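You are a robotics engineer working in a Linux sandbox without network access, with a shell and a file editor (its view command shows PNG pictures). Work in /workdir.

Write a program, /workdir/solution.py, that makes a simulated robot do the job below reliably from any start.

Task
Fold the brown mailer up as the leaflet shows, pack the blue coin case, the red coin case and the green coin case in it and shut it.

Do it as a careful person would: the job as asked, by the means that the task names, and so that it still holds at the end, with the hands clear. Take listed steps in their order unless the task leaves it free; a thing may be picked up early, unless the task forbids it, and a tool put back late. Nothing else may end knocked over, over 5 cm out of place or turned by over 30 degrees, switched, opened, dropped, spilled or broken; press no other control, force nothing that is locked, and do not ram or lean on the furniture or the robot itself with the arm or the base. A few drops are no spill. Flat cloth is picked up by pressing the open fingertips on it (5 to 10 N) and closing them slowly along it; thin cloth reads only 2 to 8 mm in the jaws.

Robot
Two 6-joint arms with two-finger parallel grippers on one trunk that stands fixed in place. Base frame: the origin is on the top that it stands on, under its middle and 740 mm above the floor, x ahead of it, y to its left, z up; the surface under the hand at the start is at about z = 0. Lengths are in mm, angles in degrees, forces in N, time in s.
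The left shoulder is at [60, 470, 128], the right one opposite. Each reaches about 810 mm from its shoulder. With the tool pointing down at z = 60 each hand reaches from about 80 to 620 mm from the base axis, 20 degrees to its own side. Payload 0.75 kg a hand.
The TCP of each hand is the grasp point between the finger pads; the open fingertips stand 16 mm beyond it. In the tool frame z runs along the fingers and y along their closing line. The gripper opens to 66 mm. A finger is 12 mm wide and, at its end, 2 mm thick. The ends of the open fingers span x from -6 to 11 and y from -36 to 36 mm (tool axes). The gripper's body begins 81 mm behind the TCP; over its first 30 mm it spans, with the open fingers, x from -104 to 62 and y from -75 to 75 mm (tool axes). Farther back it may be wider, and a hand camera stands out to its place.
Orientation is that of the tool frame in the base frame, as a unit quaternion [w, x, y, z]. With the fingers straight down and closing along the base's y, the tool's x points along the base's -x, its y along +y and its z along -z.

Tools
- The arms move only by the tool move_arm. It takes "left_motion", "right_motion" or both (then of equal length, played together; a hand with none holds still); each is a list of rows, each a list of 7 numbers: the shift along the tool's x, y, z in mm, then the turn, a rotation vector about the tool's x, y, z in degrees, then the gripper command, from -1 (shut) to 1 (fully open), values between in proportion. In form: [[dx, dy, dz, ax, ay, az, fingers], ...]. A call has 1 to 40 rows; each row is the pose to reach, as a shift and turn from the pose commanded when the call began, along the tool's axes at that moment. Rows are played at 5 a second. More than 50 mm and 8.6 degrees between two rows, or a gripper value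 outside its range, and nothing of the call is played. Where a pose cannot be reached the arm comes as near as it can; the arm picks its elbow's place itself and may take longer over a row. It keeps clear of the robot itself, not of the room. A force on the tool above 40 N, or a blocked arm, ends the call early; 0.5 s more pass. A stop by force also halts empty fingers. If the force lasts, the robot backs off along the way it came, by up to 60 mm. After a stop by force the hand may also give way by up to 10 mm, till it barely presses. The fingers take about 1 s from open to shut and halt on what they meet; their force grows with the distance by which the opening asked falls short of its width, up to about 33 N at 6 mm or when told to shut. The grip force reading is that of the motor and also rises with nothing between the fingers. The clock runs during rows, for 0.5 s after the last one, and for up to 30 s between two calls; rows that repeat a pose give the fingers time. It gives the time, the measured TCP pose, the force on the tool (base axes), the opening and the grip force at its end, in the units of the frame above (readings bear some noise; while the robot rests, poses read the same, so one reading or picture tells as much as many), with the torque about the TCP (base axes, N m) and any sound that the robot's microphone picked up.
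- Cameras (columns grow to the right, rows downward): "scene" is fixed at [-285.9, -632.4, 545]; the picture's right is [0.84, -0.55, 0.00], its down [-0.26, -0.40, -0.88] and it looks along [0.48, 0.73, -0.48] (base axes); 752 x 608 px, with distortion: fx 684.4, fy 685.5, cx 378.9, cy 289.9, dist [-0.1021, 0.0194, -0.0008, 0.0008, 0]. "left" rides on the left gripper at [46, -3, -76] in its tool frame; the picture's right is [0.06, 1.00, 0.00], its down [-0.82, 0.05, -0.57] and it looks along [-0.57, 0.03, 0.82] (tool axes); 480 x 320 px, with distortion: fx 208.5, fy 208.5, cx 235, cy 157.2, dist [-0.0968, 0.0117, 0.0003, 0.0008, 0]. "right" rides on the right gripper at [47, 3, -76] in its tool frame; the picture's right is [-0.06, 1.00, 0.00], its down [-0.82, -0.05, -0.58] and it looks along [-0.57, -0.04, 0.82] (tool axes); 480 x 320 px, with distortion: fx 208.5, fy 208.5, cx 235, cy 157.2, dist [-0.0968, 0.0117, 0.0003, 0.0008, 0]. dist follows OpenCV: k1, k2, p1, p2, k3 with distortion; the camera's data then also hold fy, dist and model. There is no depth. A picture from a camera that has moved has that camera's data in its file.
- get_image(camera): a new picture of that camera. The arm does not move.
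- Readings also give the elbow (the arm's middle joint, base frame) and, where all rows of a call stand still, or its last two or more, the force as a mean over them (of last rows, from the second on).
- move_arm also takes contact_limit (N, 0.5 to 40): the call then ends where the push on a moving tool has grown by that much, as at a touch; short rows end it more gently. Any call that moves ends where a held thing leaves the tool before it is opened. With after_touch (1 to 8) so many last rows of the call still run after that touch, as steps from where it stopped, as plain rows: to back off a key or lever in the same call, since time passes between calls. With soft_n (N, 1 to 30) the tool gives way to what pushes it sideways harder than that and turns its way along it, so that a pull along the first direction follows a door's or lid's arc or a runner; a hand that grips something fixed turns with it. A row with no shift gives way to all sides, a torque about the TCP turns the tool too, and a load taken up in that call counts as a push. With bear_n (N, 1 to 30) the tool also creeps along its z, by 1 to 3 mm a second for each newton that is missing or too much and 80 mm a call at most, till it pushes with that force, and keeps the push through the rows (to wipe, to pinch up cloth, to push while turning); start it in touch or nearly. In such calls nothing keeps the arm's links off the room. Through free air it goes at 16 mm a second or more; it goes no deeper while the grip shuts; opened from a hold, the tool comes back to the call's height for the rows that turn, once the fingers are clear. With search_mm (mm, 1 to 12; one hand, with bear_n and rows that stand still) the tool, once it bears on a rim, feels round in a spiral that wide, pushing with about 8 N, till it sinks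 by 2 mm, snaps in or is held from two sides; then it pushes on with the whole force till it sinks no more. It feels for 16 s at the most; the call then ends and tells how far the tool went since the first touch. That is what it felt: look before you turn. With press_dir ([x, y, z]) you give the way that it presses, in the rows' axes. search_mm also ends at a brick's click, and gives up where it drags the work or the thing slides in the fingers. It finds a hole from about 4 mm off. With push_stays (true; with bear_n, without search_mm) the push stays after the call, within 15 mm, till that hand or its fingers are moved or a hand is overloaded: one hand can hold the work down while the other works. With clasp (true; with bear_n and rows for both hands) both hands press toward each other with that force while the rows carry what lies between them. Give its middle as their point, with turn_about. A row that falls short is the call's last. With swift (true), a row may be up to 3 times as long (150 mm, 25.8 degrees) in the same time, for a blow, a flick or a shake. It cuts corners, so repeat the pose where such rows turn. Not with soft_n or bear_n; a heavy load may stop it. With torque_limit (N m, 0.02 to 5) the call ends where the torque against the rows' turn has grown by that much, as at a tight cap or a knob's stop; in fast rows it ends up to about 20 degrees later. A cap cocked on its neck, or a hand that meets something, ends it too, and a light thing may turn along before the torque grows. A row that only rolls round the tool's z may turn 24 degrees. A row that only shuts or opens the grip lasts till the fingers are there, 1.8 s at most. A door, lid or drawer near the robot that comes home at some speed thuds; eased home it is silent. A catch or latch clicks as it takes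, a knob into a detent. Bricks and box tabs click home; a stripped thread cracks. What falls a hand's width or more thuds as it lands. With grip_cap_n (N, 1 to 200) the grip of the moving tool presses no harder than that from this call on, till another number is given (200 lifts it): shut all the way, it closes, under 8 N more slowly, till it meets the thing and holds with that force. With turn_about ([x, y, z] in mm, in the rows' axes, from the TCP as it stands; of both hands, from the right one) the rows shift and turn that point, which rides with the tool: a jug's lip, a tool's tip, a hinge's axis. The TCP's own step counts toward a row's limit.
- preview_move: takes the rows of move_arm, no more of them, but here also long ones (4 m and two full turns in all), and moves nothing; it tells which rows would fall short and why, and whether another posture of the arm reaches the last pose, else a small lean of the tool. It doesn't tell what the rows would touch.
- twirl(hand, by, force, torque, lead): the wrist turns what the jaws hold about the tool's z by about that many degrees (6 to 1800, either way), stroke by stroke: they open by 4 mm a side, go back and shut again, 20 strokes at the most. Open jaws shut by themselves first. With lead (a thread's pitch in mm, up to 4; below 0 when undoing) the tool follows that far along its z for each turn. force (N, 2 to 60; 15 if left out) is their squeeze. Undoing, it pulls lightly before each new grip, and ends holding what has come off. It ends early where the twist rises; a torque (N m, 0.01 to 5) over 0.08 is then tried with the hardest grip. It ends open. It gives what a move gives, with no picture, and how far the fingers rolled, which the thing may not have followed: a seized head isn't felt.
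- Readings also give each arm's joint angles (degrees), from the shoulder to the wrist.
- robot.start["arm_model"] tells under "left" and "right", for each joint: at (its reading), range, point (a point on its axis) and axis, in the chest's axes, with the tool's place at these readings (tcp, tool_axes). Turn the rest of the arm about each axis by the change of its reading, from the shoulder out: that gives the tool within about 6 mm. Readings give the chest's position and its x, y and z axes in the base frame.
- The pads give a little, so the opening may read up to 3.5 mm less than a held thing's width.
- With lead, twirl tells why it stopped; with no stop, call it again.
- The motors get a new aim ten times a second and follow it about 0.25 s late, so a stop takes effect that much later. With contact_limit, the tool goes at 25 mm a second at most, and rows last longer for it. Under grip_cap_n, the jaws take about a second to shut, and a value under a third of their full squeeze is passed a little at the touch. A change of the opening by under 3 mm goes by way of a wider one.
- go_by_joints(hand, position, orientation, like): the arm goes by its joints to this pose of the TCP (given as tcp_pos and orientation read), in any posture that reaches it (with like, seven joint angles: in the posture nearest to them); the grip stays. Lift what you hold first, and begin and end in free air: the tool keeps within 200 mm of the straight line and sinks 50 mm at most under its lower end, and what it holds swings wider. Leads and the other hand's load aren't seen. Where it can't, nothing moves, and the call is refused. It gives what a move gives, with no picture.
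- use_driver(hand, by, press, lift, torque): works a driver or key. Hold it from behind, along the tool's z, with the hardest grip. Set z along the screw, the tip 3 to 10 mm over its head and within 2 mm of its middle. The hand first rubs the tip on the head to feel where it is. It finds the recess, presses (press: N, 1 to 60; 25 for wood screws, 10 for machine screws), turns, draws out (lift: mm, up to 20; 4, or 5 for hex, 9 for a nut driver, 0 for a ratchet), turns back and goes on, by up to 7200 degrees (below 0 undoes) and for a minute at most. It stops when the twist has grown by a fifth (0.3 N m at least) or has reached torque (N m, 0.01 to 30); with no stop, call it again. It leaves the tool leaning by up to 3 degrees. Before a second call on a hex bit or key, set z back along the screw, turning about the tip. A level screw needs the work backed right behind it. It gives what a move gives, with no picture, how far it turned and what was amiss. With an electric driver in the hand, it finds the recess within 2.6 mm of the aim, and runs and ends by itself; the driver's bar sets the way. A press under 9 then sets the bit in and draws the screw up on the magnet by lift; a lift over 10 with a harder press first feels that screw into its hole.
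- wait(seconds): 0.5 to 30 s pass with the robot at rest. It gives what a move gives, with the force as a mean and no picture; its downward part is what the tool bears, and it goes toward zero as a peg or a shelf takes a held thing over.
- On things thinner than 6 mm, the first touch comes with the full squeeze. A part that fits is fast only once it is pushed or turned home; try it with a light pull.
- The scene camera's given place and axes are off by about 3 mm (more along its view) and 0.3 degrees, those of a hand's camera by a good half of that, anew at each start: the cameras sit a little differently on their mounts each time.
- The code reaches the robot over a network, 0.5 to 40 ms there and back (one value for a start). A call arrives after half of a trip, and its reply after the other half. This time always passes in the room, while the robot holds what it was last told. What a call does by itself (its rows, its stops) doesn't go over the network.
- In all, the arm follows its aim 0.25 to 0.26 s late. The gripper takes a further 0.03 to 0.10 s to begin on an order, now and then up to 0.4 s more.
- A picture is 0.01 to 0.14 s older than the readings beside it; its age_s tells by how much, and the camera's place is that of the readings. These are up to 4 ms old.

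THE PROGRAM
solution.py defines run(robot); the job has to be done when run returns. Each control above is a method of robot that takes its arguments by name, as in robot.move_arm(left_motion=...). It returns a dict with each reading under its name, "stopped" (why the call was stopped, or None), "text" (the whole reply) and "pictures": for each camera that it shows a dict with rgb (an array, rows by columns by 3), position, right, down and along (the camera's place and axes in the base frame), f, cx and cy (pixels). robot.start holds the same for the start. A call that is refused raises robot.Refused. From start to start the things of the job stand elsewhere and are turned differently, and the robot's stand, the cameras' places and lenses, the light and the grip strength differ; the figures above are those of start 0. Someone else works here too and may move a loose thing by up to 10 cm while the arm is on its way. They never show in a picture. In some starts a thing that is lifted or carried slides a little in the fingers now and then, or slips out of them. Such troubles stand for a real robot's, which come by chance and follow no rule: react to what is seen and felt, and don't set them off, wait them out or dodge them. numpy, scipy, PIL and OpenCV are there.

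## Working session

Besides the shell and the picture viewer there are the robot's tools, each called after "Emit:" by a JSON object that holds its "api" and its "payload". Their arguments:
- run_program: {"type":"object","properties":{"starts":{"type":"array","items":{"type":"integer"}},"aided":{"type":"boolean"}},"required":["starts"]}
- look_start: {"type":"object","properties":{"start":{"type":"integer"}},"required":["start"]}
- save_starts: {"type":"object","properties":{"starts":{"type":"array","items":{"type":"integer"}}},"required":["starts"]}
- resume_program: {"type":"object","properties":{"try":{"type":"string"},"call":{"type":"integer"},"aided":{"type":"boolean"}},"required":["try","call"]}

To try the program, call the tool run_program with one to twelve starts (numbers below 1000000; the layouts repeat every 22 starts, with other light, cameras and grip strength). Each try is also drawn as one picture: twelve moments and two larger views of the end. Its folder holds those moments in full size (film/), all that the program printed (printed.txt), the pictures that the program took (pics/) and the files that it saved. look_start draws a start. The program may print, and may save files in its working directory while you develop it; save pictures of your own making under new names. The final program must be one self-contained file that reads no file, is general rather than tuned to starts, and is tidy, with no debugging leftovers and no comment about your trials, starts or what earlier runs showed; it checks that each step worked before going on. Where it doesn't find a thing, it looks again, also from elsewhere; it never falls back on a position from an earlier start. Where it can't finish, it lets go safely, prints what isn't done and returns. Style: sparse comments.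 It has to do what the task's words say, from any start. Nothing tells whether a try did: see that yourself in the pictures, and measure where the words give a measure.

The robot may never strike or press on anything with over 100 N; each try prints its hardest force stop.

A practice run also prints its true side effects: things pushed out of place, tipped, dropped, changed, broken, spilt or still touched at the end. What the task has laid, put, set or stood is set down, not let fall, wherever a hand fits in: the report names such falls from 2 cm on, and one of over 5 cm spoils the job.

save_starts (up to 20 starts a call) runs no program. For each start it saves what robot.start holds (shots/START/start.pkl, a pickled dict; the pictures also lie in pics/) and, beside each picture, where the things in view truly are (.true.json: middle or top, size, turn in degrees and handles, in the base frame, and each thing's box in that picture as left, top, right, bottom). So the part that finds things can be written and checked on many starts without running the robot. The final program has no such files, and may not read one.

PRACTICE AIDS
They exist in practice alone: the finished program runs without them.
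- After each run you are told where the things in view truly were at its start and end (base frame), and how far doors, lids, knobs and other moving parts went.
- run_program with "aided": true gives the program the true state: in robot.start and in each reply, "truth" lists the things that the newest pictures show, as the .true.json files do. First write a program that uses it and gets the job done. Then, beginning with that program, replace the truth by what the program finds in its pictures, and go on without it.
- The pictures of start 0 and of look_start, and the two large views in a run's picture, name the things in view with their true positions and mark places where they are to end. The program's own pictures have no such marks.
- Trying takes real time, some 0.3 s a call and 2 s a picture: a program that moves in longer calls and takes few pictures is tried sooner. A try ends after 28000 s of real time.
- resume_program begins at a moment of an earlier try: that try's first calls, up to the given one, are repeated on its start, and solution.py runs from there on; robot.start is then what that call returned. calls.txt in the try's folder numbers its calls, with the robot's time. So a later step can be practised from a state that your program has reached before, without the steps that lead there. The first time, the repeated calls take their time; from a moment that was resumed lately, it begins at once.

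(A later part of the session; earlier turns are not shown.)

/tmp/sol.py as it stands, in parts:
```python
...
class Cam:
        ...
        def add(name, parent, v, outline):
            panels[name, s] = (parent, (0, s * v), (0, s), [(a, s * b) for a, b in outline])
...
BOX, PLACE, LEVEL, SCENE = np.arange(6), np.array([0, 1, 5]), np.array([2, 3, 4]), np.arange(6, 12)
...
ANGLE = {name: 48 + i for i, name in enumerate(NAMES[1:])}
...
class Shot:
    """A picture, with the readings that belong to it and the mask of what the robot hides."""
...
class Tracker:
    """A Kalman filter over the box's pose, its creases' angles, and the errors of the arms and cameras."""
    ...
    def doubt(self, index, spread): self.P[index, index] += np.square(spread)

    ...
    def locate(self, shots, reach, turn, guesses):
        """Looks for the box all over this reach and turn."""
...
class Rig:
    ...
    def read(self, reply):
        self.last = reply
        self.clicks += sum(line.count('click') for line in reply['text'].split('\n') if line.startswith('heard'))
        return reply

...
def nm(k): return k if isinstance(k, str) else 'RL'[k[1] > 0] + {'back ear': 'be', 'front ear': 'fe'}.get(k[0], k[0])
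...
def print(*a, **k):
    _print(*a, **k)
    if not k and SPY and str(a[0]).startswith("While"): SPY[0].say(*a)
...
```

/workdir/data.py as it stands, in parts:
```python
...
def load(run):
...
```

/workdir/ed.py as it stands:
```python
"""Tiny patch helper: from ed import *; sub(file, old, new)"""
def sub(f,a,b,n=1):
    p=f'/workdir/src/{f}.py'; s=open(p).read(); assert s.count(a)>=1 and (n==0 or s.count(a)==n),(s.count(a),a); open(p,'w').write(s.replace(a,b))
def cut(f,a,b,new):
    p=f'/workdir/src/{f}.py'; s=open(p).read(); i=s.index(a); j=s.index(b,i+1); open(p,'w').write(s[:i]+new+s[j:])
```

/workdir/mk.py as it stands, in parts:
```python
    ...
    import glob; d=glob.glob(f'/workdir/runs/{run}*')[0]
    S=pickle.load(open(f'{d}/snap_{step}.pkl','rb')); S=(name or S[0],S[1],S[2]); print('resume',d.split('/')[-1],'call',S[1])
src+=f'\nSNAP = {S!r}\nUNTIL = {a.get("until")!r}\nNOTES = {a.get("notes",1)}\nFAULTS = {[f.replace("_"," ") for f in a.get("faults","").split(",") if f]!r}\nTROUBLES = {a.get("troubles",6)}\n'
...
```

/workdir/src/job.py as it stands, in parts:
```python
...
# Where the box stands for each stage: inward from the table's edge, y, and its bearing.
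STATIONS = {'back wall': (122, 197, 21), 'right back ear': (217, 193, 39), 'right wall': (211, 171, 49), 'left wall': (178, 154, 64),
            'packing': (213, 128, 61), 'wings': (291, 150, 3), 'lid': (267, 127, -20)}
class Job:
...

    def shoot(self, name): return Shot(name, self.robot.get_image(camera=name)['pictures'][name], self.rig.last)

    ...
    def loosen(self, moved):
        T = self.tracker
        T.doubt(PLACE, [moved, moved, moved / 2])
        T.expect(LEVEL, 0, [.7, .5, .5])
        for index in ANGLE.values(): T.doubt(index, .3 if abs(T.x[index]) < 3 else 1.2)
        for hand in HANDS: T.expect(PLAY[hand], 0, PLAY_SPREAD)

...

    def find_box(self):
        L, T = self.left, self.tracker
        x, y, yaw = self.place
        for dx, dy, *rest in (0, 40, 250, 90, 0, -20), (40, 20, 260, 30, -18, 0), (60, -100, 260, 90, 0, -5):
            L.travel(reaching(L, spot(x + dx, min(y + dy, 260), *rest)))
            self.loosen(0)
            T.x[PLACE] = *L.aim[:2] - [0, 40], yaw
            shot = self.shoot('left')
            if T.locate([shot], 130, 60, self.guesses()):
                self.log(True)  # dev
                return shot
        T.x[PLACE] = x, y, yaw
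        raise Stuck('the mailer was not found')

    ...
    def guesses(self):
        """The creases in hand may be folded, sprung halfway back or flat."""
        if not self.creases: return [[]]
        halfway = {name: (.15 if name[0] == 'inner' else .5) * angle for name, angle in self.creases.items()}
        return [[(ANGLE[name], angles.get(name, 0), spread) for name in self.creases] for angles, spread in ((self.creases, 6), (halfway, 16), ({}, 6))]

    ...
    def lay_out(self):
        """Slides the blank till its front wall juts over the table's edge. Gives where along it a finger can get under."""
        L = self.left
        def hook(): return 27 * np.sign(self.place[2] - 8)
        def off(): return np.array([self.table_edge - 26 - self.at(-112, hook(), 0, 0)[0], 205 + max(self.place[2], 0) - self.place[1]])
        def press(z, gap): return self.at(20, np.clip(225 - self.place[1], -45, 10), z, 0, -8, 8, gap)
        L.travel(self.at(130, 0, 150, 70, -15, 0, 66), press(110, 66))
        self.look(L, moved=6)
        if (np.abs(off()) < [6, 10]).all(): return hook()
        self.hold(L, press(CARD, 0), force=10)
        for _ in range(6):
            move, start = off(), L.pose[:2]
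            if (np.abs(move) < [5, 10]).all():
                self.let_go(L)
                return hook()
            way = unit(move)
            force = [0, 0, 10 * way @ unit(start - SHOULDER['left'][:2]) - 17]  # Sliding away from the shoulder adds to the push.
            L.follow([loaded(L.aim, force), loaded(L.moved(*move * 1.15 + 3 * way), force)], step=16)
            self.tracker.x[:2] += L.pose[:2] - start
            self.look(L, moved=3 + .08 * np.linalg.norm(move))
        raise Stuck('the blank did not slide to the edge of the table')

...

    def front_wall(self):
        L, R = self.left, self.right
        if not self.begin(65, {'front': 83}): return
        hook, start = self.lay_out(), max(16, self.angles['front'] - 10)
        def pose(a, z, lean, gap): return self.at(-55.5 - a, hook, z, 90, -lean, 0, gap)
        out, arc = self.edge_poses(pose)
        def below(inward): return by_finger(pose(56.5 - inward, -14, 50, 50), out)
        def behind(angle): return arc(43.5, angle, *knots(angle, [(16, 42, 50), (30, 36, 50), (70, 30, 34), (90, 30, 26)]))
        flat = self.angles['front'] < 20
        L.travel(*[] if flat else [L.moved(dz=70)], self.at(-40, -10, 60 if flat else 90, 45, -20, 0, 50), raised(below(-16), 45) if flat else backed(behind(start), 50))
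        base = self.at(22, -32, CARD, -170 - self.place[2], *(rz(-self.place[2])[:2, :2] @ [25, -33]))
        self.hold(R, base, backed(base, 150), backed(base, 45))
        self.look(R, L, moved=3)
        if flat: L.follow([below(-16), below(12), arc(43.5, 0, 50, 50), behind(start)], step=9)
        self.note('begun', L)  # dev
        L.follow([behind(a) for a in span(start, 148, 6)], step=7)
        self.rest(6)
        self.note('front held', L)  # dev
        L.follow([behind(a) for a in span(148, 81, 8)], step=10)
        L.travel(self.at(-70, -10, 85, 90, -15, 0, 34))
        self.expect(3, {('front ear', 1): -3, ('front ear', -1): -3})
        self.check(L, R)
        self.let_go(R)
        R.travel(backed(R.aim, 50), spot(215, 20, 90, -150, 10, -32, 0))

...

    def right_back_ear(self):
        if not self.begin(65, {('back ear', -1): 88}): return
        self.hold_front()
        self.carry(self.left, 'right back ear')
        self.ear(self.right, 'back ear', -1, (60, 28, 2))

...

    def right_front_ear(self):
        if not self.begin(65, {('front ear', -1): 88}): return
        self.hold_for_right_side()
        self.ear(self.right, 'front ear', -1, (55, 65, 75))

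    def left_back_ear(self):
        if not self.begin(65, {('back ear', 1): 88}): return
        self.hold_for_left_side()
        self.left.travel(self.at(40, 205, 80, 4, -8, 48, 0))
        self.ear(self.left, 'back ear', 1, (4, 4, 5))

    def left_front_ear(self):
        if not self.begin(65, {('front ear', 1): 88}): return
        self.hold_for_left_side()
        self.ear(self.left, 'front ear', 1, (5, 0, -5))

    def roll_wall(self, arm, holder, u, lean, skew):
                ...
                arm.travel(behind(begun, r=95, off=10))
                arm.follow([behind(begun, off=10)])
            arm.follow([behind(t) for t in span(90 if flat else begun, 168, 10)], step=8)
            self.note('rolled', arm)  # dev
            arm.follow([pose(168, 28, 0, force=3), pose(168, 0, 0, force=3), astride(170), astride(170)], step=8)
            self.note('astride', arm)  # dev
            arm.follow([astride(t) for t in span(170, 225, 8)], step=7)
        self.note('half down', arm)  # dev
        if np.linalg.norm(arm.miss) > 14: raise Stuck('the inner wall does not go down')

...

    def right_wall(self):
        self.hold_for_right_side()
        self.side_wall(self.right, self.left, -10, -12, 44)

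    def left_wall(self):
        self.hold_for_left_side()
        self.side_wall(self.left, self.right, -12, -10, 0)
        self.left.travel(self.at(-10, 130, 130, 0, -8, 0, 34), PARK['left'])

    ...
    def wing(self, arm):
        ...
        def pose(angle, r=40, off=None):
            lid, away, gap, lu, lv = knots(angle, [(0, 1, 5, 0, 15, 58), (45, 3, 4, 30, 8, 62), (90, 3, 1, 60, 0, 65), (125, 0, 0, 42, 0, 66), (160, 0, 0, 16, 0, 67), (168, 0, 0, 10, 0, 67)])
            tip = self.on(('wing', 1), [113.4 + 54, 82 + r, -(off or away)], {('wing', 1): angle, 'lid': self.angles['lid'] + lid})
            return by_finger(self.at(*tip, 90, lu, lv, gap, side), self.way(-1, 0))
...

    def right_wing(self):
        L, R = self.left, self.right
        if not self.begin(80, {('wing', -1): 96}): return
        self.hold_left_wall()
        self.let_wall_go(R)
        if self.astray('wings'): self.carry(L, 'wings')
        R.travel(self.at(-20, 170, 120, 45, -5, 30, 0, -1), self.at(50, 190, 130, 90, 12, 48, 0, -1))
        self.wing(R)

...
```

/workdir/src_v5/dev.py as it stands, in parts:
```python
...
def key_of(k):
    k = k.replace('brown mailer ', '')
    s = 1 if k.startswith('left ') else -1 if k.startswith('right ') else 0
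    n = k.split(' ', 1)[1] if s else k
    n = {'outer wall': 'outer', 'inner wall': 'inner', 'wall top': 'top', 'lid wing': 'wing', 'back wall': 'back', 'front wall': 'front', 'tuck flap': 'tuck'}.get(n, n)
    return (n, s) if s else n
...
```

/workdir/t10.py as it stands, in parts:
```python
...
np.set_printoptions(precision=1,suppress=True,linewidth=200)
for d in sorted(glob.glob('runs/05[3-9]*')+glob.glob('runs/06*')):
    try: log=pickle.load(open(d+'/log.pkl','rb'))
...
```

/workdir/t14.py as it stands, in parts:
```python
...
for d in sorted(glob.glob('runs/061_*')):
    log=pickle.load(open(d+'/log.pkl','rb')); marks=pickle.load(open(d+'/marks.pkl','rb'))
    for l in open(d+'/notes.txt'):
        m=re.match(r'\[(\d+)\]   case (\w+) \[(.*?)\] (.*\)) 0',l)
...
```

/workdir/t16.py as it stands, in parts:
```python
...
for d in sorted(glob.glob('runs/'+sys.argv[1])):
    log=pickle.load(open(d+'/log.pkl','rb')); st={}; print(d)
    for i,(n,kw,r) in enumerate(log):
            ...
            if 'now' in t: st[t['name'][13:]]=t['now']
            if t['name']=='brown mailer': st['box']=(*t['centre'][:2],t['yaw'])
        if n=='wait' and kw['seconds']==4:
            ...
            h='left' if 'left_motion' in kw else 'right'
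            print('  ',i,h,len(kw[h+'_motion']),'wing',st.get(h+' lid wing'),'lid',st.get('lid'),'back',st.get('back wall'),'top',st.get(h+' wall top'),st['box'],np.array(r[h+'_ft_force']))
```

```bash
cd /workdir && python3 - <<'E'
from ed import *
sub('job','''[(0, 1, 5, 0, 15, 58), (45, 3, 4, 30, 8, 62), (90, 3, 1, 60, 0, 65)''','''[(0, 2, 5, 0, 15, 58), (45, 8, 4, 30, 8, 62), (90, 5, 1, 60, 0, 65)''')
E
cat > t17.py <<'E'
from tv import *
import glob,base64
exec(open('src/job.py').read())
def key_of(k):
    k = k.replace('brown mailer ', ''); s = 1 if k.startswith('left ') else -1 if k.startswith('right ') else 0; n = k.split(' ', 1)[1] if s else k
    n = {'outer wall': 'outer', 'inner wall': 'inner', 'wall top': 'top', 'lid wing': 'wing', 'back wall': 'back', 'front wall': 'front', 'tuck flap': 'tuck'}.get(n, n)
    return (n, s) if s else n
CRE={'right_wing':{('wing',-1):96},'tuck':{'tuck':54},'upright_back_wall':{'back':84},'right_wall':{('outer',-1):90,('top',-1):80,('inner',-1):100},'left_wall':{('outer',1):90,('top',1):80,('inner',1):100},'front_wall':{'front':83},
 'right_back_ear':{('back ear',-1):88},'left_back_ear':{('back ear',1):88},'right_front_ear':{('front ear',-1):88},'left_front_ear':{('front ear',1):88}}
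for d in sorted(glob.glob('runs/05[4-9]*')+glob.glob('runs/06*')):
    if 'start49' in d or 'TROUBLE' not in open(d+'/notes.txt').read(): continue
    log=pickle.load(open(d+'/log.pkl','rb')); marks=pickle.load(open(d+'/marks.pkl','rb'))
    L=[l.split() for l in open(d+'/notes.txt') if l.startswith('==')]; n0=int(L[0][2]); seen=set()
    for k,(n,tag,x,est) in enumerate(marks):
        if tag!='find_box': continue
        step=[l[1] for l in L if int(l[2])<n][-1]
        if step in seen or 'freeing' in step: continue
        seen.add(step)
        S=pickle.loads(base64.b64decode(pickle.load(open(d+f'/snap_{step}.pkl','rb'))[2])); i=n-n0
        s=Shot('left',log[i][2]['pictures']['left'],log[i-1][2]); tr=log[i][2]['truth']; b=[t for t in tr if t['name']=='brown mailer'][0]; true=np.r_[b['centre'][:2],(b['yaw']+270)%360-180]
        ta={key_of(t['name']):t['now'] for t in tr if 'now' in t and 'mailer' in t['name']}
        out=''
        for sp in 0,4:
            J=Job.__new__(Job); T=J.tracker=Tracker(); T.x=marks[k-1][2].copy(); T.P=S['tracker'][1].copy(); J.creases=CRE.get(step,{}); J.loosen(0)
            for name in 'front','back','lid','tuck':
                if T.x[ANGLE['back']]>30: T.doubt(ANGLE[name],sp)
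            T.x[1]=min(T.x[1]+40,260)-40
            ok=T.locate([s],130,60,J.guesses()); a=J.angles
            out+=f" | {int(ok)} {T.x[PLACE]-true} q{T.quality[1]:.2f} "+' '.join(f"{nm[0] if isinstance(nm,str) else nm[0][:3]}{a[nm]-ta[nm]:.0f}" for nm in ['back','lid','tuck',*[c for c in J.creases if not isinstance(c,str)][:1]] if nm in ta)
        print(d[5:],n,step[:10],out)
    del log
E
python3 t17.py
```

```text
055_start24 167 right_wall  | 1 [-2.7 -4.   0.4] q0.65 b-3 l2 t3 out-4 | 1 [-2.5 -3.9  0.4] q0.68 b-3 l4 t2 out-4
056_start24 168 right_wall  | 1 [-2.5 -4.3  0.4] q0.65 b-1 l1 t1 out-3 | 1 [-2.2 -3.8  0.4] q0.66 b-1 l0 t1 out-4
057_start24 168 right_wall  | 1 [-1.9 -3.3  0.5] q0.61 b-2 l2 t3 out-4 | 1 [-2.  -3.5  0.4] q0.69 b-3 l4 t2 out-5
058_start24 168 right_wall  | 1 [-2.3 -4.   1.1] q0.65 b-2 l2 t2 | 1 [-2.1 -4.1  1.1] q0.70 b-3 l4 t2
059_start24 168 right_wall  | 1 [-2.2 -4.   0.1] q0.61 b-2 l2 t1 | 1 [-2.1 -4.2  0.3] q0.68 b-3 l4 t-0
060_start24 168 right_wall  | 1 [-3.  -4.6  0.3] q0.65 b-2 l2 t2 | 1 [-3.  -4.1  0.4] q0.68 b-3 l3 t2
060_start24 302 left_back_  | 1 [-2.  -2.9  0.9] q0.68 b-2 l2 t1 bac3 | 1 [-1.8 -3.   0.8] q0.68 b-2 l3 t-1 bac2
060_start24 330 left_front  | 1 [-2.2 -4.7  0.8] q0.64 b-1 l1 t-0 fro-9 | 1 [-2.  -3.7  1.2] q0.66 b-1 l2 t-3 fro-9
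061_start50 225 blue_coin_  | 1 [ 2.3 -1.8  0.4] q0.72 b-0 l1 t-2 | 1 [ 2.2 -2.   0.5] q0.70 b-0 l1 t-2
061_start56 225 blue_coin_  | 1 [ 6.4 -0.4  0.8] q0.71 b-0 l0 t-0 | 1 [6.4 0.  0.7] q0.69 b1 l-2 t0
061_start56 262 red_coin_c  | 1 [6.3 0.5 0.8] q0.69 b-1 l1 t-1 | 1 [6.4 0.6 0.4] q0.69 b1 l-2 t0
061_start59 256 green_coin  | 1 [ 5.3 -3.9 -0.5] q0.67 b-1 l2 t-1 | 1 [ 5.2 -4.1 -0.9] q0.68 b1 l-2 t1
061_start61 293 green_coin  | 1 [-0.3 -1.3 -0.2] q0.65 b-1 l1 t-1 | 1 [-1.1 -2.8 -0.4] q0.67 b-1 l0 t-3
061_start62 37 front_wall  | 1 [ 2.  -1.1  1.3] q0.62 b1 | 1 [ 2.  -1.1  1.3] q0.62 b1
061_start63 318 tuck  | 1 [-5.3  4.3 -0.4] q0.64 l-2 t15 | 1 [-5.   4.  -0.3] q0.65 l3 t-2
063_start63 304 right_wing  | 1 [-18.4   4.2  -0.3] q0.60 l-4 t2 win-15 | 1 [-6.   4.3 -0.4] q0.65 l-1 t2 win89
```

```bash
cd /workdir && ls && wc -l src/*.py && cat mk.py && cat src/job.py
```

```text
__pycache__
all.sh
an1.py
an10.py
an2.py
an3.py
an4.py
an5.py
an6.py
an7.py
an8.py
an9.py
d1.py
d10.py
d11.py
d12.py
d13.py
d14.py
d15.py
d2.py
d3.py
d4.py
d5.py
d6.py
d7.py
d8.py
d9.py
data.py
des1.py
des2.py
des3.py
dump.py
ed.py
fake.py
fitsag.py
fitsag2.py
fitsag3.py
fitsag4.py
geo.py
geo1.py
last
last.sh
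lg.py
mk.py
mk.sh
mont.py
opt.py
p1.py
pics
pv.py
runs
s1.py
s2.py
s3.py
s4.py
s5.py
s6.py
s7.py
s8.py
sheet.py
shots
sol_aided_v1.py
solution.py
src
src_v1
src_v2
src_v3
src_v4
src_v5
start0
t1.py
t10.py
t11.py
t12.py
t13.py
t14.py
t15.py
t16.py
t17.py
t2.py
t3.py
t4.py
t5.py
t6.py
t7.py
t8.py
t9.py
te.py
tv.py
v
wl.py
zoom.py
   167 src/arm.py
   167 src/arm_old.py
    46 src/box.py
    34 src/cam.py
   102 src/dev.py
    42 src/e1.py
    32 src/e2.py
    19 src/e3.py
    29 src/e4.py
    36 src/e5.py
    15 src/e6.py
    33 src/e7.py
    19 src/e8.py
   295 src/eye.py
    78 src/find.py
   896 src/job.py
   195 src/job_pry.py
    77 src/kin.py
     6 src/par.py
    13 src/paths.py
  2301 total
#!/usr/bin/env python3
"""mk.py [snap=RUN/STEP[:AS]] [until=STEP] [out=FILE]"""
import sys,pickle,py_compile,time
a=dict(x.split('=') for x in sys.argv[1:])
parts=a.get('parts','kin,cam,box,par,eye,find,arm,job,dev').split(',')
src=''.join(open(f'/workdir/src/{p}.py').read() for p in parts)
S=None
if 'snap' in a:
    run,step=a['snap'].split('/'); step,_,name=step.partition(':')
    import glob; d=glob.glob(f'/workdir/runs/{run}*')[0]
    S=pickle.load(open(f'{d}/snap_{step}.pkl','rb')); S=(name or S[0],S[1],S[2]); print('resume',d.split('/')[-1],'call',S[1])
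src+=f'\nSNAP = {S!r}\nUNTIL = {a.get("until")!r}\nNOTES = {a.get("notes",1)}\nFAULTS = {[f.replace("_"," ") for f in a.get("faults","").split(",") if f]!r}\nTROUBLES = {a.get("troubles",6)}\n'
out=a.get('out','/workdir/solution.py'); open(out,'w').write(src); py_compile.compile(out,doraise=True); print(time.strftime('%T'))

def knots(x, table):
    table = np.array(table, float)
    return [np.interp(x, table[:, 0], column) for column in table[:, 1:].T]

def span(a, b, step): return np.linspace(a, b, int(np.ceil(abs(b - a) / step)) + 1)

def spot(x, y, z, cam, lu, lv, gap=66): return np.array([x, y, z, cam, lu, lv, gap, 0, 0, 0], float)

def raised(x, by): return np.r_[x[:2], x[2] + by, x[3:]]

def backed(x, by): return np.r_[x[:3] - held(*x[3:6])[:, 2] * by, x[3:]]

def opened(x, gap): return np.r_[x[:6], gap, x[7:]]

def loaded(x, force): return np.r_[x[:7], force]

def reaching(arm, x, slack=22):
    """Leans a pose toward the arm's shoulder as far as its reach requires."""
    x, home = x.copy(), SHOULDER[arm.hand]
    way = unit((home - x[:3])[:2])
    while np.linalg.norm(backed(x, HAND + 16)[:3] - home) > UPPER + FORE - slack and np.hypot(*x[4:6]) < 50:
        x[4:6] += way
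    return x

def by_finger(x, way):
    """Moves a pose so that the inner edge of the finger that lies toward this way comes to its point."""
    y = held(*x[3:6])[:, 1]
    return np.r_[x[:3] - y * np.sign(y @ way) * x[6] / 2, x[3:]]

def squared(x, way):
    """Rolls a pose until its closing line lies square to this way."""
    R = held(*x[3:6])
    return x + np.eye(len(x))[3] * np.degrees(np.arctan(-(R[:, 1] @ way) / (R[:, 0] @ way)))

PARK = {'left': spot(40, 265, 250, 60, -5, -5), 'right': spot(240, -110, 150, -60, 0, -15)}
# Where the box stands for each stage: inward from the table's edge, y, and its bearing.
STATIONS = {'back wall': (122, 197, 21), 'right back ear': (217, 193, 39), 'right wall': (211, 171, 49), 'left wall': (178, 154, 64),
            'packing': (213, 128, 61), 'wings': (291, 150, 3), 'lid': (267, 127, -20)}

class Job:
    def __init__(self, robot):
        self.robot, self.rig, self.tracker = robot, Rig(robot), Tracker()
        self.left, self.right = self.rig.left, self.rig.right
        self.tracker.x[PLACE] = 90, 200, 0
        self.table_edge, self.creases, self.least = None, {}, 0
        self.inside, self.carried, self.case_route, self.clicks_due = {}, set(), [], 0

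    @property
    def place(self): return self.tracker.x[PLACE]

    @property
    def angles(self): return self.tracker.angles(self.tracker.x)

    def at(self, u, v, z, cam, lu=0, lv=0, gap=0, side=1, place=None):
        """A pose given in the box's frame; on side -1 it is mirrored to the box's right."""
        x, y, yaw = self.place if place is None else place
        B = rz(yaw)
        return np.r_[B @ [u, side * v, z] + [x, y, 0], side * cam + yaw, B[:2, :2] @ [lu, side * lv], gap, 0, 0, 0]

    def way(self, u, v, z=0): return rz(self.place[2]) @ [u, v, z]

    def placed(self, points): return points @ rz(self.place[2]).T + [*self.place[:2], 0]

    def on(self, name, point, angles):
        """Where a point of a panel, given on the flat blank, is at these angles."""
        R, t = fold({**self.angles, **angles})[name]
        return R @ point + t

    # Looking

    def shoot(self, name): return Shot(name, self.robot.get_image(camera=name)['pictures'][name], self.rig.last)

    def view(self, name):
        for hand in HANDS: self.tracker.expect(PLAY[hand], 0, PLAY_SPREAD)
        shot = self.shoot(name)
        return shot, self.tracker.placed(shot)

    def expect(self, spread, angles):
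        for name, value in angles.items(): self.tracker.expect(ANGLE[name], value, spread)

    def loosen(self, moved):
        T = self.tracker
        T.doubt(PLACE, [moved, moved, moved / 2])
        T.expect(LEVEL, 0, [.7, .5, .5])
        for index in ANGLE.values(): T.doubt(index, .3 if abs(T.x[index]) < 3 else 1.2)
        for hand in HANDS: T.expect(PLAY[hand], 0, PLAY_SPREAD)

    def look(self, *arms, moved=1.5, guesses=([],)):
        """Updates the box's state from these hands' cameras, and from all cameras where they do not show it."""
        T, before = self.tracker, self.place
        self.loosen(moved)
        shots = [self.shoot(arm.hand) for arm in arms]
        wider = [[*guess, (PLACE, before, [7, 7, 3.5])] for guess in (*guesses, *self.guesses())]
        found = T.accept(T.best(shots, guesses)) or T.accept(T.best(shots, wider), 70)
        if not found:
            self.robot.say('      weak', T.quality)  # dev
            shots += [self.shoot(name) for name in (*HANDS, 'scene') if all(shot.name != name for shot in shots)]
            found = any(T.accept(T.best([shot], guesses)) for shot in shots[len(arms):]) or T.locate(shots, 110, 30, guesses)
        for arm in self.left, self.right: arm.calibrate(T.x[ZERO[arm.hand]])
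        self.log(found)  # dev
        if not found: raise Stuck('the mailer is out of sight')
        if np.hypot(*(self.place - before)[:2]) > 15 + 4 * moved: raise Stuck('the mailer has shifted')
        return shots[0]

    def find_box(self):
        L, T = self.left, self.tracker
        x, y, yaw = self.place
        for dx, dy, *rest in (0, 40, 250, 90, 0, -20), (40, 20, 260, 30, -18, 0), (60, -100, 260, 90, 0, -5):
            L.travel(reaching(L, spot(x + dx, min(y + dy, 260), *rest)))
            self.loosen(0)
            T.x[PLACE] = *L.aim[:2] - [0, 40], yaw
            shot = self.shoot('left')
            if T.locate([shot], 130, 60, self.guesses()):
                self.log(True)  # dev
                return shot
        T.x[PLACE] = x, y, yaw
        raise Stuck('the mailer was not found')

    def begin(self, least, creases):
        """Notes the angles at which these creases should come to rest. Tells whether the first is still short of the least."""
        self.least, self.creases = least, creases
        return self.angles[next(iter(creases))] < least

    def guesses(self):
        """The creases in hand may be folded, sprung halfway back or flat."""
        if not self.creases: return [[]]
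        halfway = {name: (.15 if name[0] == 'inner' else .5) * angle for name, angle in self.creases.items()}
        return [[(ANGLE[name], angles.get(name, 0), spread) for name in self.creases] for angles, spread in ((self.creases, 6), (halfway, 16), ({}, 6))]

    def check(self, *arms, moved=1.5):
        self.look(*arms, moved=moved, guesses=self.guesses())
        if self.begin(self.least, self.creases): raise Stuck('the crease is not folded far enough')

    # Holding and moving the box

    def rest(self, seconds): self.rig.read(self.robot.wait(seconds=seconds))

    def hold(self, arm, pose, *via, force=20.):
        arm.travel(*via, raised(pose, 5))
        arm.press(pose[2], force)

    def let_go(self, arm):
        if arm.bearing: arm.follow([arm.unload()], step=6)

    def pinch(self, arm, pose, least, most):
        arm.follow([opened(pose, 0)] * 2)
        if not least < arm.gap < most: raise Stuck(f'the {arm.hand} hand did not get hold')

    def station(self, name): return np.add(STATIONS[name], [self.table_edge, 0, 0])

    def astray(self, name, by=30):
        off = self.station(name) - self.place
        return np.hypot(*off[:2]) + 2 * abs(off[2]) > by

    def carry(self, arm, name, force=10, bow=0):
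        """Carries the box that this hand has pinched to a station, and holds it down there."""
        start, goal, hand = self.place, self.station(name), arm.aim.copy()
        def carried(t):
            place = start + (goal - start) * t + [0, bow * np.sin(np.pi * t), 0]
            B = rz(place[2] - start[2])[:2, :2]
            return spot(*place[:2] + B @ (hand[:2] - start[:2]), hand[2] + 2, hand[3] + place[2] - start[2], *B @ hand[4:6], 0)
        if self.astray(name, 15):
            arm.follow([carried(t) for t in np.linspace(0, 1, 9)], step=10, turn=4)
            self.tracker.x[PLACE] = goal
            self.tracker.doubt(PLACE, [2.5, 2.5, 1])
        arm.follow([loaded(np.r_[arm.aim[:2], hand[2], arm.aim[3:]], [0, 0, -force])])

    def take_side(self, arm, *via):
        """Pinches the finished side wall on this hand's side and holds the box down by it."""
        if arm.bearing: return
        u, lean, z = (-8, -36, 37) if arm is self.left else (-13, -21, 28)
        def pose(): return self.at(u, 89.9, z, 0, lean, 0, 36, SIDE[arm.hand])
        arm.travel(*via, backed(pose(), 52))
        self.look(arm)
        arm.follow([pose()], step=14)
        self.pinch(arm, arm.aim, 5, 13)
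        arm.follow([loaded(np.r_[arm.aim[:2], arm.pose[2], arm.aim[3:]], [0, 0, -10])])
        self.look(arm, moved=2)

    def let_wall_go(self, arm):
        if not arm.bearing: return
        arm.follow([loaded(arm.aim, [0, 0, 0]), loaded(opened(arm.aim, 34), [0, 0, 0])])
        arm.travel(backed(arm.aim, 55))

    # The flat blank

    def survey(self):
        """Finds the blank and the table's edge; the views of the blank also calibrate the arms."""
        L, R = self.left, self.right
        R.swing(PARK['right'])
        L.swing(spot(90, 240, 250, 90, 0, -20))
        shots = [self.find_box()]
        L.travel(spot(130, 200, 200, 10, -18, 5))
        shots.append(self.look(L, moved=.5))
        L.travel(spot(230, 330, 260, 60, 0, 0))
        R.travel(spot(230, -60, 200, 10, -10, -15), spot(200, 110, 170, 10, -12, -28))
        shots.append(self.look(R, moved=.5))
        R.travel(spot(220, 60, 190, -60, 0, -20), spot(170, 110, 170, -160, 20, -25))
        self.look(R, moved=.5)
        R.travel(spot(240, -110, 150, -150, 5, -25))
        self.table_edge = table_edge(self.tracker, shots)
        self.robot.say('      edge', self.table_edge, self.tracker.x[ZERO['left']], self.tracker.x[ZERO['right']])  # dev

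    def cloth_at_tuck(self, shot):
        """The points on the tuck and just around it where the cloth lies, in the box's frame, the farthest in first."""
        cam, plan = self.tracker.placed(shot), plane(np.arange(225, 281, 2.), np.arange(-84, 85, 2.), CARD)
        red = plan[sample(cam, coloured(cam.rgb, 'red'), self.placed(plan)) > .5][:, :2]
        depth = np.array([cv2.pointPolygonTest(np.float32(PANELS['tuck'][3]), tuple(point), True) for point in red])
        return red[np.argsort(-depth)][:np.sum(depth > -7)]

    def view_cloth(self):
        self.left.travel(spot(290, 200, 205, 180, 5, 0))
        return self.view('left')

    def free_of_cloth(self):
        L, R = self.left, self.right
        L.travel(spot(self.place[0] + 35, 200, 220, 165, 12, 0))
        covered = self.cloth_at_tuck(self.look(L))
        if len(covered) > 3:
            self.draw_blank_out(covered)
            self.unhook_cloth()
            self.let_go(R)
            R.travel(backed(R.aim, 50), spot(240, -110, 150, -150, 5, -25))
        self.push_cloth_back()

    def draw_blank_out(self, covered):
        """Holds the cloth down and draws the blank out from under it."""
        L, R = self.left, self.right
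        v = min(np.clip(covered[:, 1].mean(), -45, 45), max(-75, 240 - self.at(286, 0, 0, 0)[1]))
        cloth = self.at(286, v, 2, 180, -3, 0, 66)
        grip = reaching(R, spot(self.place[0] + 85, min(self.place[1] - 15, 210), CARD, -95, -8, -15, 0))
        self.hold(L, cloth, raised(cloth, 130), raised(cloth, 35), force=8)
        self.hold(R, grip, backed(grip, 110) - [40, 90, *[0] * 8], backed(grip, 60), force=23)
        start, move = R.pose[:2], np.array([self.table_edge + 80 - self.place[0], np.clip(195 - self.place[1], 0, 25)])
        for _ in range(3):
            rest = start + move - R.pose[:2]
            if rest[0] > -8: break
            R.follow([reaching(R, np.r_[R.moved(*rest)[:4], 5, R.aim[5:]])], step=19)
        R.follow([np.r_[R.pose[:2], R.aim[2:]]])
        self.tracker.x[:2] += .7 * (R.pose[:2] - start)
        L.follow([L.moved(dx=45)], step=12)
        self.let_go(L)
        L.travel(L.moved(dz=90))

    def unhook_cloth(self):
        """Where the cloth still clings to the tuck, pinches it up and pulls it off, straight away from the hand on the blank."""
        L, R = self.left, self.right
        for _ in range(4):
            shot, _ = self.view_cloth()
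            found = self.tracker.locate([shot], 48, 15, [[]])
            self.log(found)  # dev
            if not found: raise Stuck('the blank is out of sight')
            clinging = self.cloth_at_tuck(shot)
            self.robot.say('      clinging', len(clinging), clinging[:3].tolist())  # dev
            if len(clinging) < 4: return
            fold = self.at(288, np.median(clinging[:5, 1]), 1, 180, -3, 0, 44)
            way = unit(fold[:2] - R.pose[:2])
            R.bear(R.pose[2], 30)
            self.hold(L, fold, raised(fold, 60), force=8)
            L.play([L.moved(gap=gap) for gap in span(44, 0, 6)] + [L.moved(gap=0)] * 2)
            self.note('pinched', L)  # dev
            L.follow([L.unload(3), loaded(np.r_[L.aim[:2] + 40 * way, 8, L.aim[3:]], [*12 * way, 0])], step=8)
            self.note('pulled', L)  # dev
            L.follow([loaded(np.r_[L.pose[:2], L.aim[2:]], [0, 0, 0])] + [loaded(np.r_[L.pose[:2], L.aim[2:6], 50, 0, 0, 0], [0, 0, 0])] * 2)
            L.travel(L.moved(dz=70))
        raise Stuck('the cloth clings to the blank')

    def push_cloth_back(self):
        """Pushes back any part of the cloth that reaches into the room that the folding needs."""
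< truncated lines 398-733 >
...uck('the tabs did not click in')
        arm.follow([loaded(opened(arm.aim, 24), [0, 0, 0])] * 2)
        arm.follow([astride])
        arm.travel(above)
        self.expect(2, {('back ear', side): 90, ('front ear', side): 90})
        self.check(arm)

    def right_wall(self):
        self.hold_for_right_side()
        self.side_wall(self.right, self.left, -10, -12, 44)

    def left_wall(self):
        self.hold_for_left_side()
        self.side_wall(self.left, self.right, -12, -10, 0)
        self.left.travel(self.at(-10, 130, 130, 0, -8, 0, 34), PARK['left'])

    # Packing

    def to_packing(self):
        L, R = self.left, self.right
        if R.bearing or self.astray('packing'):
            self.take_side(R)
            self.carry(R, 'packing')
            self.let_wall_go(R)
            self.look(R, L)
            R.travel(spot(235, -40, 110, 20, -14, -5))

    def look_inside(self, sought):
        """Notes for each coin case in the box the points of the floor plan that it covers."""
        R, inside = self.right, {}
        plan = plane(np.arange(-46, 47, 2.), np.arange(-78, 79, 2.), CARD + CASE_HEIGHT)
        beside = self.at(-15, -110, 100, -12, -15, 0, 66)
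        via = [beside if R.aim[2] > 60 else np.r_[R.aim[:2], 80, R.aim[3:]]]
        for v in 5, -30:
            R.travel(*via, self.at(0, v, 84, 0, -15, 0, 66))
            cam, via = self.tracker.placed(self.look(R)), []
            grid, glare = self.placed(plan), cam.rgb.min(2) > 190
            card = np.median(sample(cam, cam.rgb, grid)[np.abs(plan[..., 1]) > 62], 0)
            for colour in self.carried:
                points = plan[sample(cam, coloured(cam.rgb / card * card[0] * CARD_TINT[colour], colour) & ~glare, grid) > .5][:, :2]
                if len(points) > 50: inside[colour] = points
            self.robot.say('      inside', {c: len(p) for c, p in inside.items()})  # dev
            if sought in inside: break
        self.inside = inside
        R.travel(beside)

    def seek_case(self, colour):
        R = self.right
        for view in spot(290, -130, 130, 10, 5, 0), spot(290, -260, 130, -10, 5, 0), spot(200, -200, 200, 0, -5, -5), spot(300, 0, 150, 0, 0, -15):
            R.travel(view)
            place = find_case([CaseView(*self.view(name)) for name in ('right', 'scene')], colour, TRAY)
            self.log_case(colour, place)  # dev
            if place is not None: return place
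        raise Stuck(f'the {colour} coin case was not found')

    @staticmethod
    def case_grips(colour, place):
        """The grips across a case, first the one that best keeps clear of the pole at the origin and of the arm's own shoulder."""
        x, y, yaw = place
        home = SHOULDER['right'][:2]
        azimuth = np.degrees(np.arctan2(y - home[1], x - home[0]))
        def room(pose):
            body = np.array([[a, b, c] for a, c in ((62, -90), (-110, -108), (-110, -160), (0, -96)) for b in np.linspace(-62, 62, 5)])
            at = (body @ held(*pose[3:6]).T + pose[:3])[:, :2]
            return min(np.hypot(*at.T).min() - 23, np.hypot(*(at - home).T).min() - 125, 45)
        options = []
        for turn in range(0, 360, 90 if CASES[colour][0] == CASES[colour][1] else 180):
            along = (yaw + turn - azimuth) % 360 - 360
            cam = azimuth + np.clip(along, -345, -15)
            pose = spot(x, y, TRAY + 3, cam, *(-15 * cs(cam)))
            options.append((room(pose) - abs(cam - 60) / 30 - 2 * abs(cam - azimuth - along), pose))
        return [pose for _, pose in sorted(options, key=lambda option: -option[0])]

    def pick(self, colour):
        """Takes hold of a coin case. Gives the way from there to the side of the box."""
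        R = self.right
        def rolled(start, end, z, gap): return [spot(225, -110, z, cam, *(-15 * cs(cam)), gap) for cam in span(*np.clip([start, end], -275, 45), 25)]
        place = self.seek_case(colour)
        grip, width = self.case_grips(colour, place)[0], CASES[colour][1]
        R.travel(*rolled(R.aim[3], grip[3], 100, 66), raised(grip, 70))
        for reach, lower in (14, 28), (4, 0):
            view = CaseView(*self.view('right'))
            edges, tint, place = view.fit(colour, TRAY, place[:2], place[2:], reach)
            self.log_case(colour, place, edges, tint)  # dev
            grip = min(self.case_grips(colour, place), key=lambda pose: abs(pose[3] - R.aim[3]))
            if edges < .6 or tint < -.05 or abs(grip[3] - R.aim[3]) > 40: raise Stuck(f'the {colour} coin case is not where it was')
            if lower: left, right = np.clip(view.room(colour, grip) / 2, 1.5, 33 - width / 2)
            self.robot.say('      room', left, right)  # dev
            grip = opened(np.r_[grip[:2] + cs(grip[3] + 90) * (left - right) / 2, grip[2:]], width + left + right)
            R.follow([raised(grip, 28), raised(grip, lower)], step=14 if lower else 7)
        self.pinch(R, grip, width - 5, width + 3)
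        return [R.aim, R.moved(dz=33), *rolled(grip[3], 35, 40, 0), self.at(-35, -150, 45, -15, -15, 4), self.at(-20, -130, 76, -10, -15, 3)]

    def pack(self, colour, v):
        R, self.creases = self.right, {}
        self.to_packing()
        if self.inside is None: self.look_inside(colour)
        if colour in self.inside: return
        covered = sum((np.abs(points - [0, v]) < np.array(CASES[colour]) / 2 - 4).all(1).sum() for points in self.inside.values())
        floor = CARD + CASE_HEIGHT * (covered > 30)
        self.case_route = self.pick(colour) + [self.at(0, v, 76, 0, -15, 0)]
        self.inside, self.carried = None, self.carried | {colour}
        R.follow(self.case_route[1:], step=25, turn=8)
        self.note('over box')  # dev
        if R.gap < 35: raise Stuck(f'the {colour} coin case has slipped out')
        tip = R.pose
        edges, _, place = CaseView(*self.view('right')).fit(colour, tip[2] - 3, tip[:2], [self.place[2]], 20)
        slid = (place - tip[:3])[:2] @ self.way(1, 0)[:2] * (edges > .6)
        self.robot.say('      slid', round(slid, 1), round(edges, 2), R.gap)  # dev
        down = self.at(2 - np.clip(slid, -12, 20), v, floor + 3, 0, -15, 0)
        R.follow([np.r_[down[:2], R.aim[2:]], raised(down, 5)], step=14)
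        R.follow([down], step=3)
        R.follow([R.moved(gap=54)] * 2)
        self.look_inside(colour)
        if colour not in self.inside: raise Stuck(f'the {colour} coin case is not in the box')

    # The lid

    def wing(self, arm):
        side = SIDE[arm.hand]
        def pose(angle, r=40, off=None):
            lid, away, gap, lu, lv = knots(angle, [(0, 2, 5, 0, 15, 58), (45, 8, 4, 30, 8, 62), (90, 5, 1, 60, 0, 65), (125, 0, 0, 42, 0, 66), (160, 0, 0, 16, 0, 67), (168, 0, 0, 10, 0, 67)])
            tip = self.on(('wing', 1), [113.4 + 54, 82 + r, -(off or away)], {('wing', 1): angle, 'lid': self.angles['lid'] + lid})
            return by_finger(self.at(*tip, 90, lu, lv, gap, side), self.way(-1, 0))
        arm.travel(pose(0, 85, 16))
        self.look(arm)
        arm.follow([pose(0, 40, 16)] + [pose(a) for a in span(0, 90, 10)], step=10)
        self.note('wing 90', arm)  # dev
        arm.follow([pose(a) for a in span(90, 168, 10)], step=8)
        self.rest(4)
        arm.follow([pose(a) for a in span(168, 105, 5)] + [backed(pose(105), 16)], step=4)
        arm.travel(backed(arm.aim, 60), self.at(-25, 110, 175, 118, -8, 12, 66, side))
        self.expect(3, {'lid': 7})
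        self.check(arm, moved=4)

    def left_wing(self):
        if not self.begin(80, {('wing', 1): 96}): return
        self.take_side(self.right)
        self.carry(self.right, 'wings')
        self.left.travel(self.at(-20, 140, 240, 75, 10, 5), self.at(70, 175, 190, 90, 15, 40))
        self.wing(self.left)

    def hold_left_wall(self):
        self.take_side(self.left, self.at(-20, 160, 150, 60, 0, 25, 36), self.at(-45, 110, 100, 10, -25, 0, 36))

    def right_wing(self):
        L, R = self.left, self.right
        if not self.begin(80, {('wing', -1): 96}): return
        self.hold_left_wall()
        self.let_wall_go(R)
        if self.astray('wings'): self.carry(L, 'wings')
        R.travel(self.at(-20, 170, 120, 45, -5, 30, 0, -1), self.at(50, 190, 130, 90, 12, 48, 0, -1))
        self.wing(R)

    def back_the_box(self):
        """Sets the right hand behind the back wall, so that the box cannot slide or tip while the lid is worked."""
        L, R = self.left, self.right
        if R.aim[2] < 60: return
        R.travel(self.at(70, 200, 130, 130, 25, 40, 50, -1))
        if self.astray('lid'):
            self.hold_left_wall()
            self.carry(L, 'lid')
        R.travel(self.at(130, -110, 90, -180, 45, -20, 50))
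        self.look(R)
        stop = squared(self.at(*self.on('back', [55.5 + 36, -14, -8], {}), -186, 47, -14, 50), self.way(1, 0))
        R.follow([stop + np.r_[self.way(25, 0, 8), np.zeros(7)], stop], step=12)
        if L.bearing:
            self.let_wall_go(L)
            L.travel(self.at(-70, 110, 170, 30, -25, 0, 40))

    def tuck(self):
        L = self.left
        if not self.begin(35, {'tuck': 54}): return
        self.back_the_box()
        def pose(angle, gap, r=20):
            lid = np.interp(angle, [50, 100], [self.angles['lid'], 3])
            tip = self.on('tuck', [221.1 + r, 0, 1.5], {'tuck': angle, 'lid': lid})
            return self.at(*tip, 90, 90 - self.angles['back'] - lid - angle, 4, gap)
        start = max(0, self.angles['tuck'] - 5)
        L.travel(self.at(-30, 40, 260, 90, -10, 4, 40), pose(start, 40, 75))
        self.look(L)
        L.follow([pose(start, 40)], step=12)
        self.pinch(L, L.aim, .7, 5)
        L.follow([pose(a, 0) for a in span(start, 100, 10)], turn=6)
        self.rest(2)
        self.note('tuck held', L)  # dev
        L.follow([pose(a, 0) for a in span(100, 60, 10)], turn=6)
        L.follow([pose(60, 40), pose(60, 40), pose(60, 40, 80)], step=14)
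        self.check(L)

    def lower_lid(self):
        """Draws the lid down by a fingertip on the tuck, which it bends in behind the front wall."""
        L, R = self.left, self.right
        def pose(k, more=0, off=1):
            back, lid, tuck, lean = knots(k, [(0, now['back'], 0, now['tuck'] + 2, 25), (1, 88, 25, 92, 10), (2, 89, 48, 112 + more / 2, -12),
                                              (3, 89, 60, 117 + more, -22), (4, 90, 72, 114 + more, -30), (5, 90, 82, 100 + more / 2, -33)])
            tip = self.on('tuck', [221.1 + 26, 0, -off], {'tuck': tuck, 'lid': max(lid, now['lid']), 'back': back})
            return by_finger(self.at(*tip, 90, min(lean, 32 - now['lid'] * .8), 4, 50), self.way(-1, 0))
        now = self.angles
        L.travel(self.at(-30, 0, 250, 90, -10, 4, 50), pose(0, off=25))
        self.look(L, R)
        now = self.angles
        L.follow([pose(k) for k in span(0, 3, .2)], step=7, turn=4)
        self.expect(2, {'back': 89})
        self.expect(6, {'lid': max(59, now['lid']), 'tuck': 108})
        self.look(L, R)
        more = np.clip(110 - self.angles['tuck'], -3, 12)
        L.follow([pose(k, more) for k in span(3, 4, .2)], step=5, turn=4)
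        self.note('entered', L)  # dev
        L.follow([pose(k, more) for k in span(4, 5, .2)], step=7, turn=4)
        self.note('lowered', L)  # dev

    def shut_lid(self):
        L, R = self.left, self.right
        if not self.begin(85, {'lid': 92, 'tuck': 90}): return
        self.back_the_box()
        def pose(total, lean, gap, force):
            tip = self.on('lid', [113.4 + 67, 0, 0], {'back': 88, 'lid': total - 88})
            return loaded(by_finger(self.at(*tip, 90, lean, 4, gap), self.way(1, 0)), [0, 0, -force])
        self.lower_lid()
        L.follow([pose(166, -20, 52, 1)], step=4, turn=3)
        L.follow([pose(169, -16, 66, 2), pose(180, -12, 66, 6)], step=4, turn=3)
        self.note('pressed', L)  # dev
        self.rest(6)
        L.follow([raised(L.unload(), 10)], step=4)
        L.travel(raised(L.aim, 70))
        R.travel(backed(R.aim, 50))
        self.rest(5)
        self.expect(3, {'back': 88, ('wing', 1): 95, ('wing', -1): 95})
        self.check(L, R)

    # Trouble

    def put_case_back(self):
        R, route = self.right, self.case_route
        if R.aim[6] or R.gap < 35 or not route: return
        nearest = np.argmin([np.linalg.norm((x - R.aim)[:4]) for x in route])
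        R.follow([np.r_[R.aim[:2], route[nearest][2], R.aim[3:]], *route[nearest::-1]], step=14)

    def back_off(self, arm):
        eased = spot(*arm.pose, min(max(arm.aim[6], arm.gap + 20), 66))
        arm.follow([eased] * 3)
        arm.follow([reaching(arm, backed(eased, 60))])

    def park(self, arm):
        park = PARK[arm.hand]
        if arm is self.left: arm.travel(np.r_[arm.aim[:2], park[2], arm.aim[3], park[4:]])
        else: arm.travel(np.r_[park[:3], np.clip(arm.aim[3], -270, 35), park[4:]])

    def withdraw(self):
        """Lets go of all that is held and takes both hands clear."""
        L, R = self.left, self.right
        for move in (self.put_case_back, lambda: self.back_off(R), lambda: self.back_off(L), lambda: self.park(R), lambda: R.swing(PARK['right']),
                     lambda: self.park(L), lambda: L.swing(PARK['left'])):
            try:
                move()
            except (Stuck, self.robot.Refused) as trouble:
                print(f'While withdrawing, {trouble}.')
        self.case_route = []

    def attempt(self, step, tries=4):
        for again in range(tries):
            try:
                if again and self.table_edge is not None:
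                    self.find_box()
                    self.left.travel(PARK['left'])
                step()
                return True
            except (Stuck, self.robot.Refused) as trouble:
                print(f'Letting go: {trouble}.')
                self.trouble(trouble)  # dev
                self.withdraw()
        return False

    def steps(self):
        return {'finding the mailer': self.survey, 'freeing it of the cloth': self.free_of_cloth,
                'front wall': self.front_wall, 'back wall': self.press_back,
                'right back ear': self.right_back_ear, 'upright back wall': self.straighten_back, 'right front ear': self.right_front_ear, 'right wall': self.right_wall,
                'left back ear': self.left_back_ear, 'left front ear': self.left_front_ear, 'left wall': self.left_wall,
                'blue coin case': lambda: self.pack('blue', 27), 'red coin case': lambda: self.pack('red', -27), 'green coin case': lambda: self.pack('green', 0),
                'left wing': self.left_wing, 'right wing': self.right_wing, 'tuck': self.tuck, 'shutting the lid': self.shut_lid}

def run(robot):
    job = Job(robot)
    steps = job.steps()
    for name in list(steps):
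        if not job.attempt(steps[name]):
            print('Not done:', ', '.join(steps))
            return
        del steps[name]
    print('The mailer is folded, packed and shut.')
```

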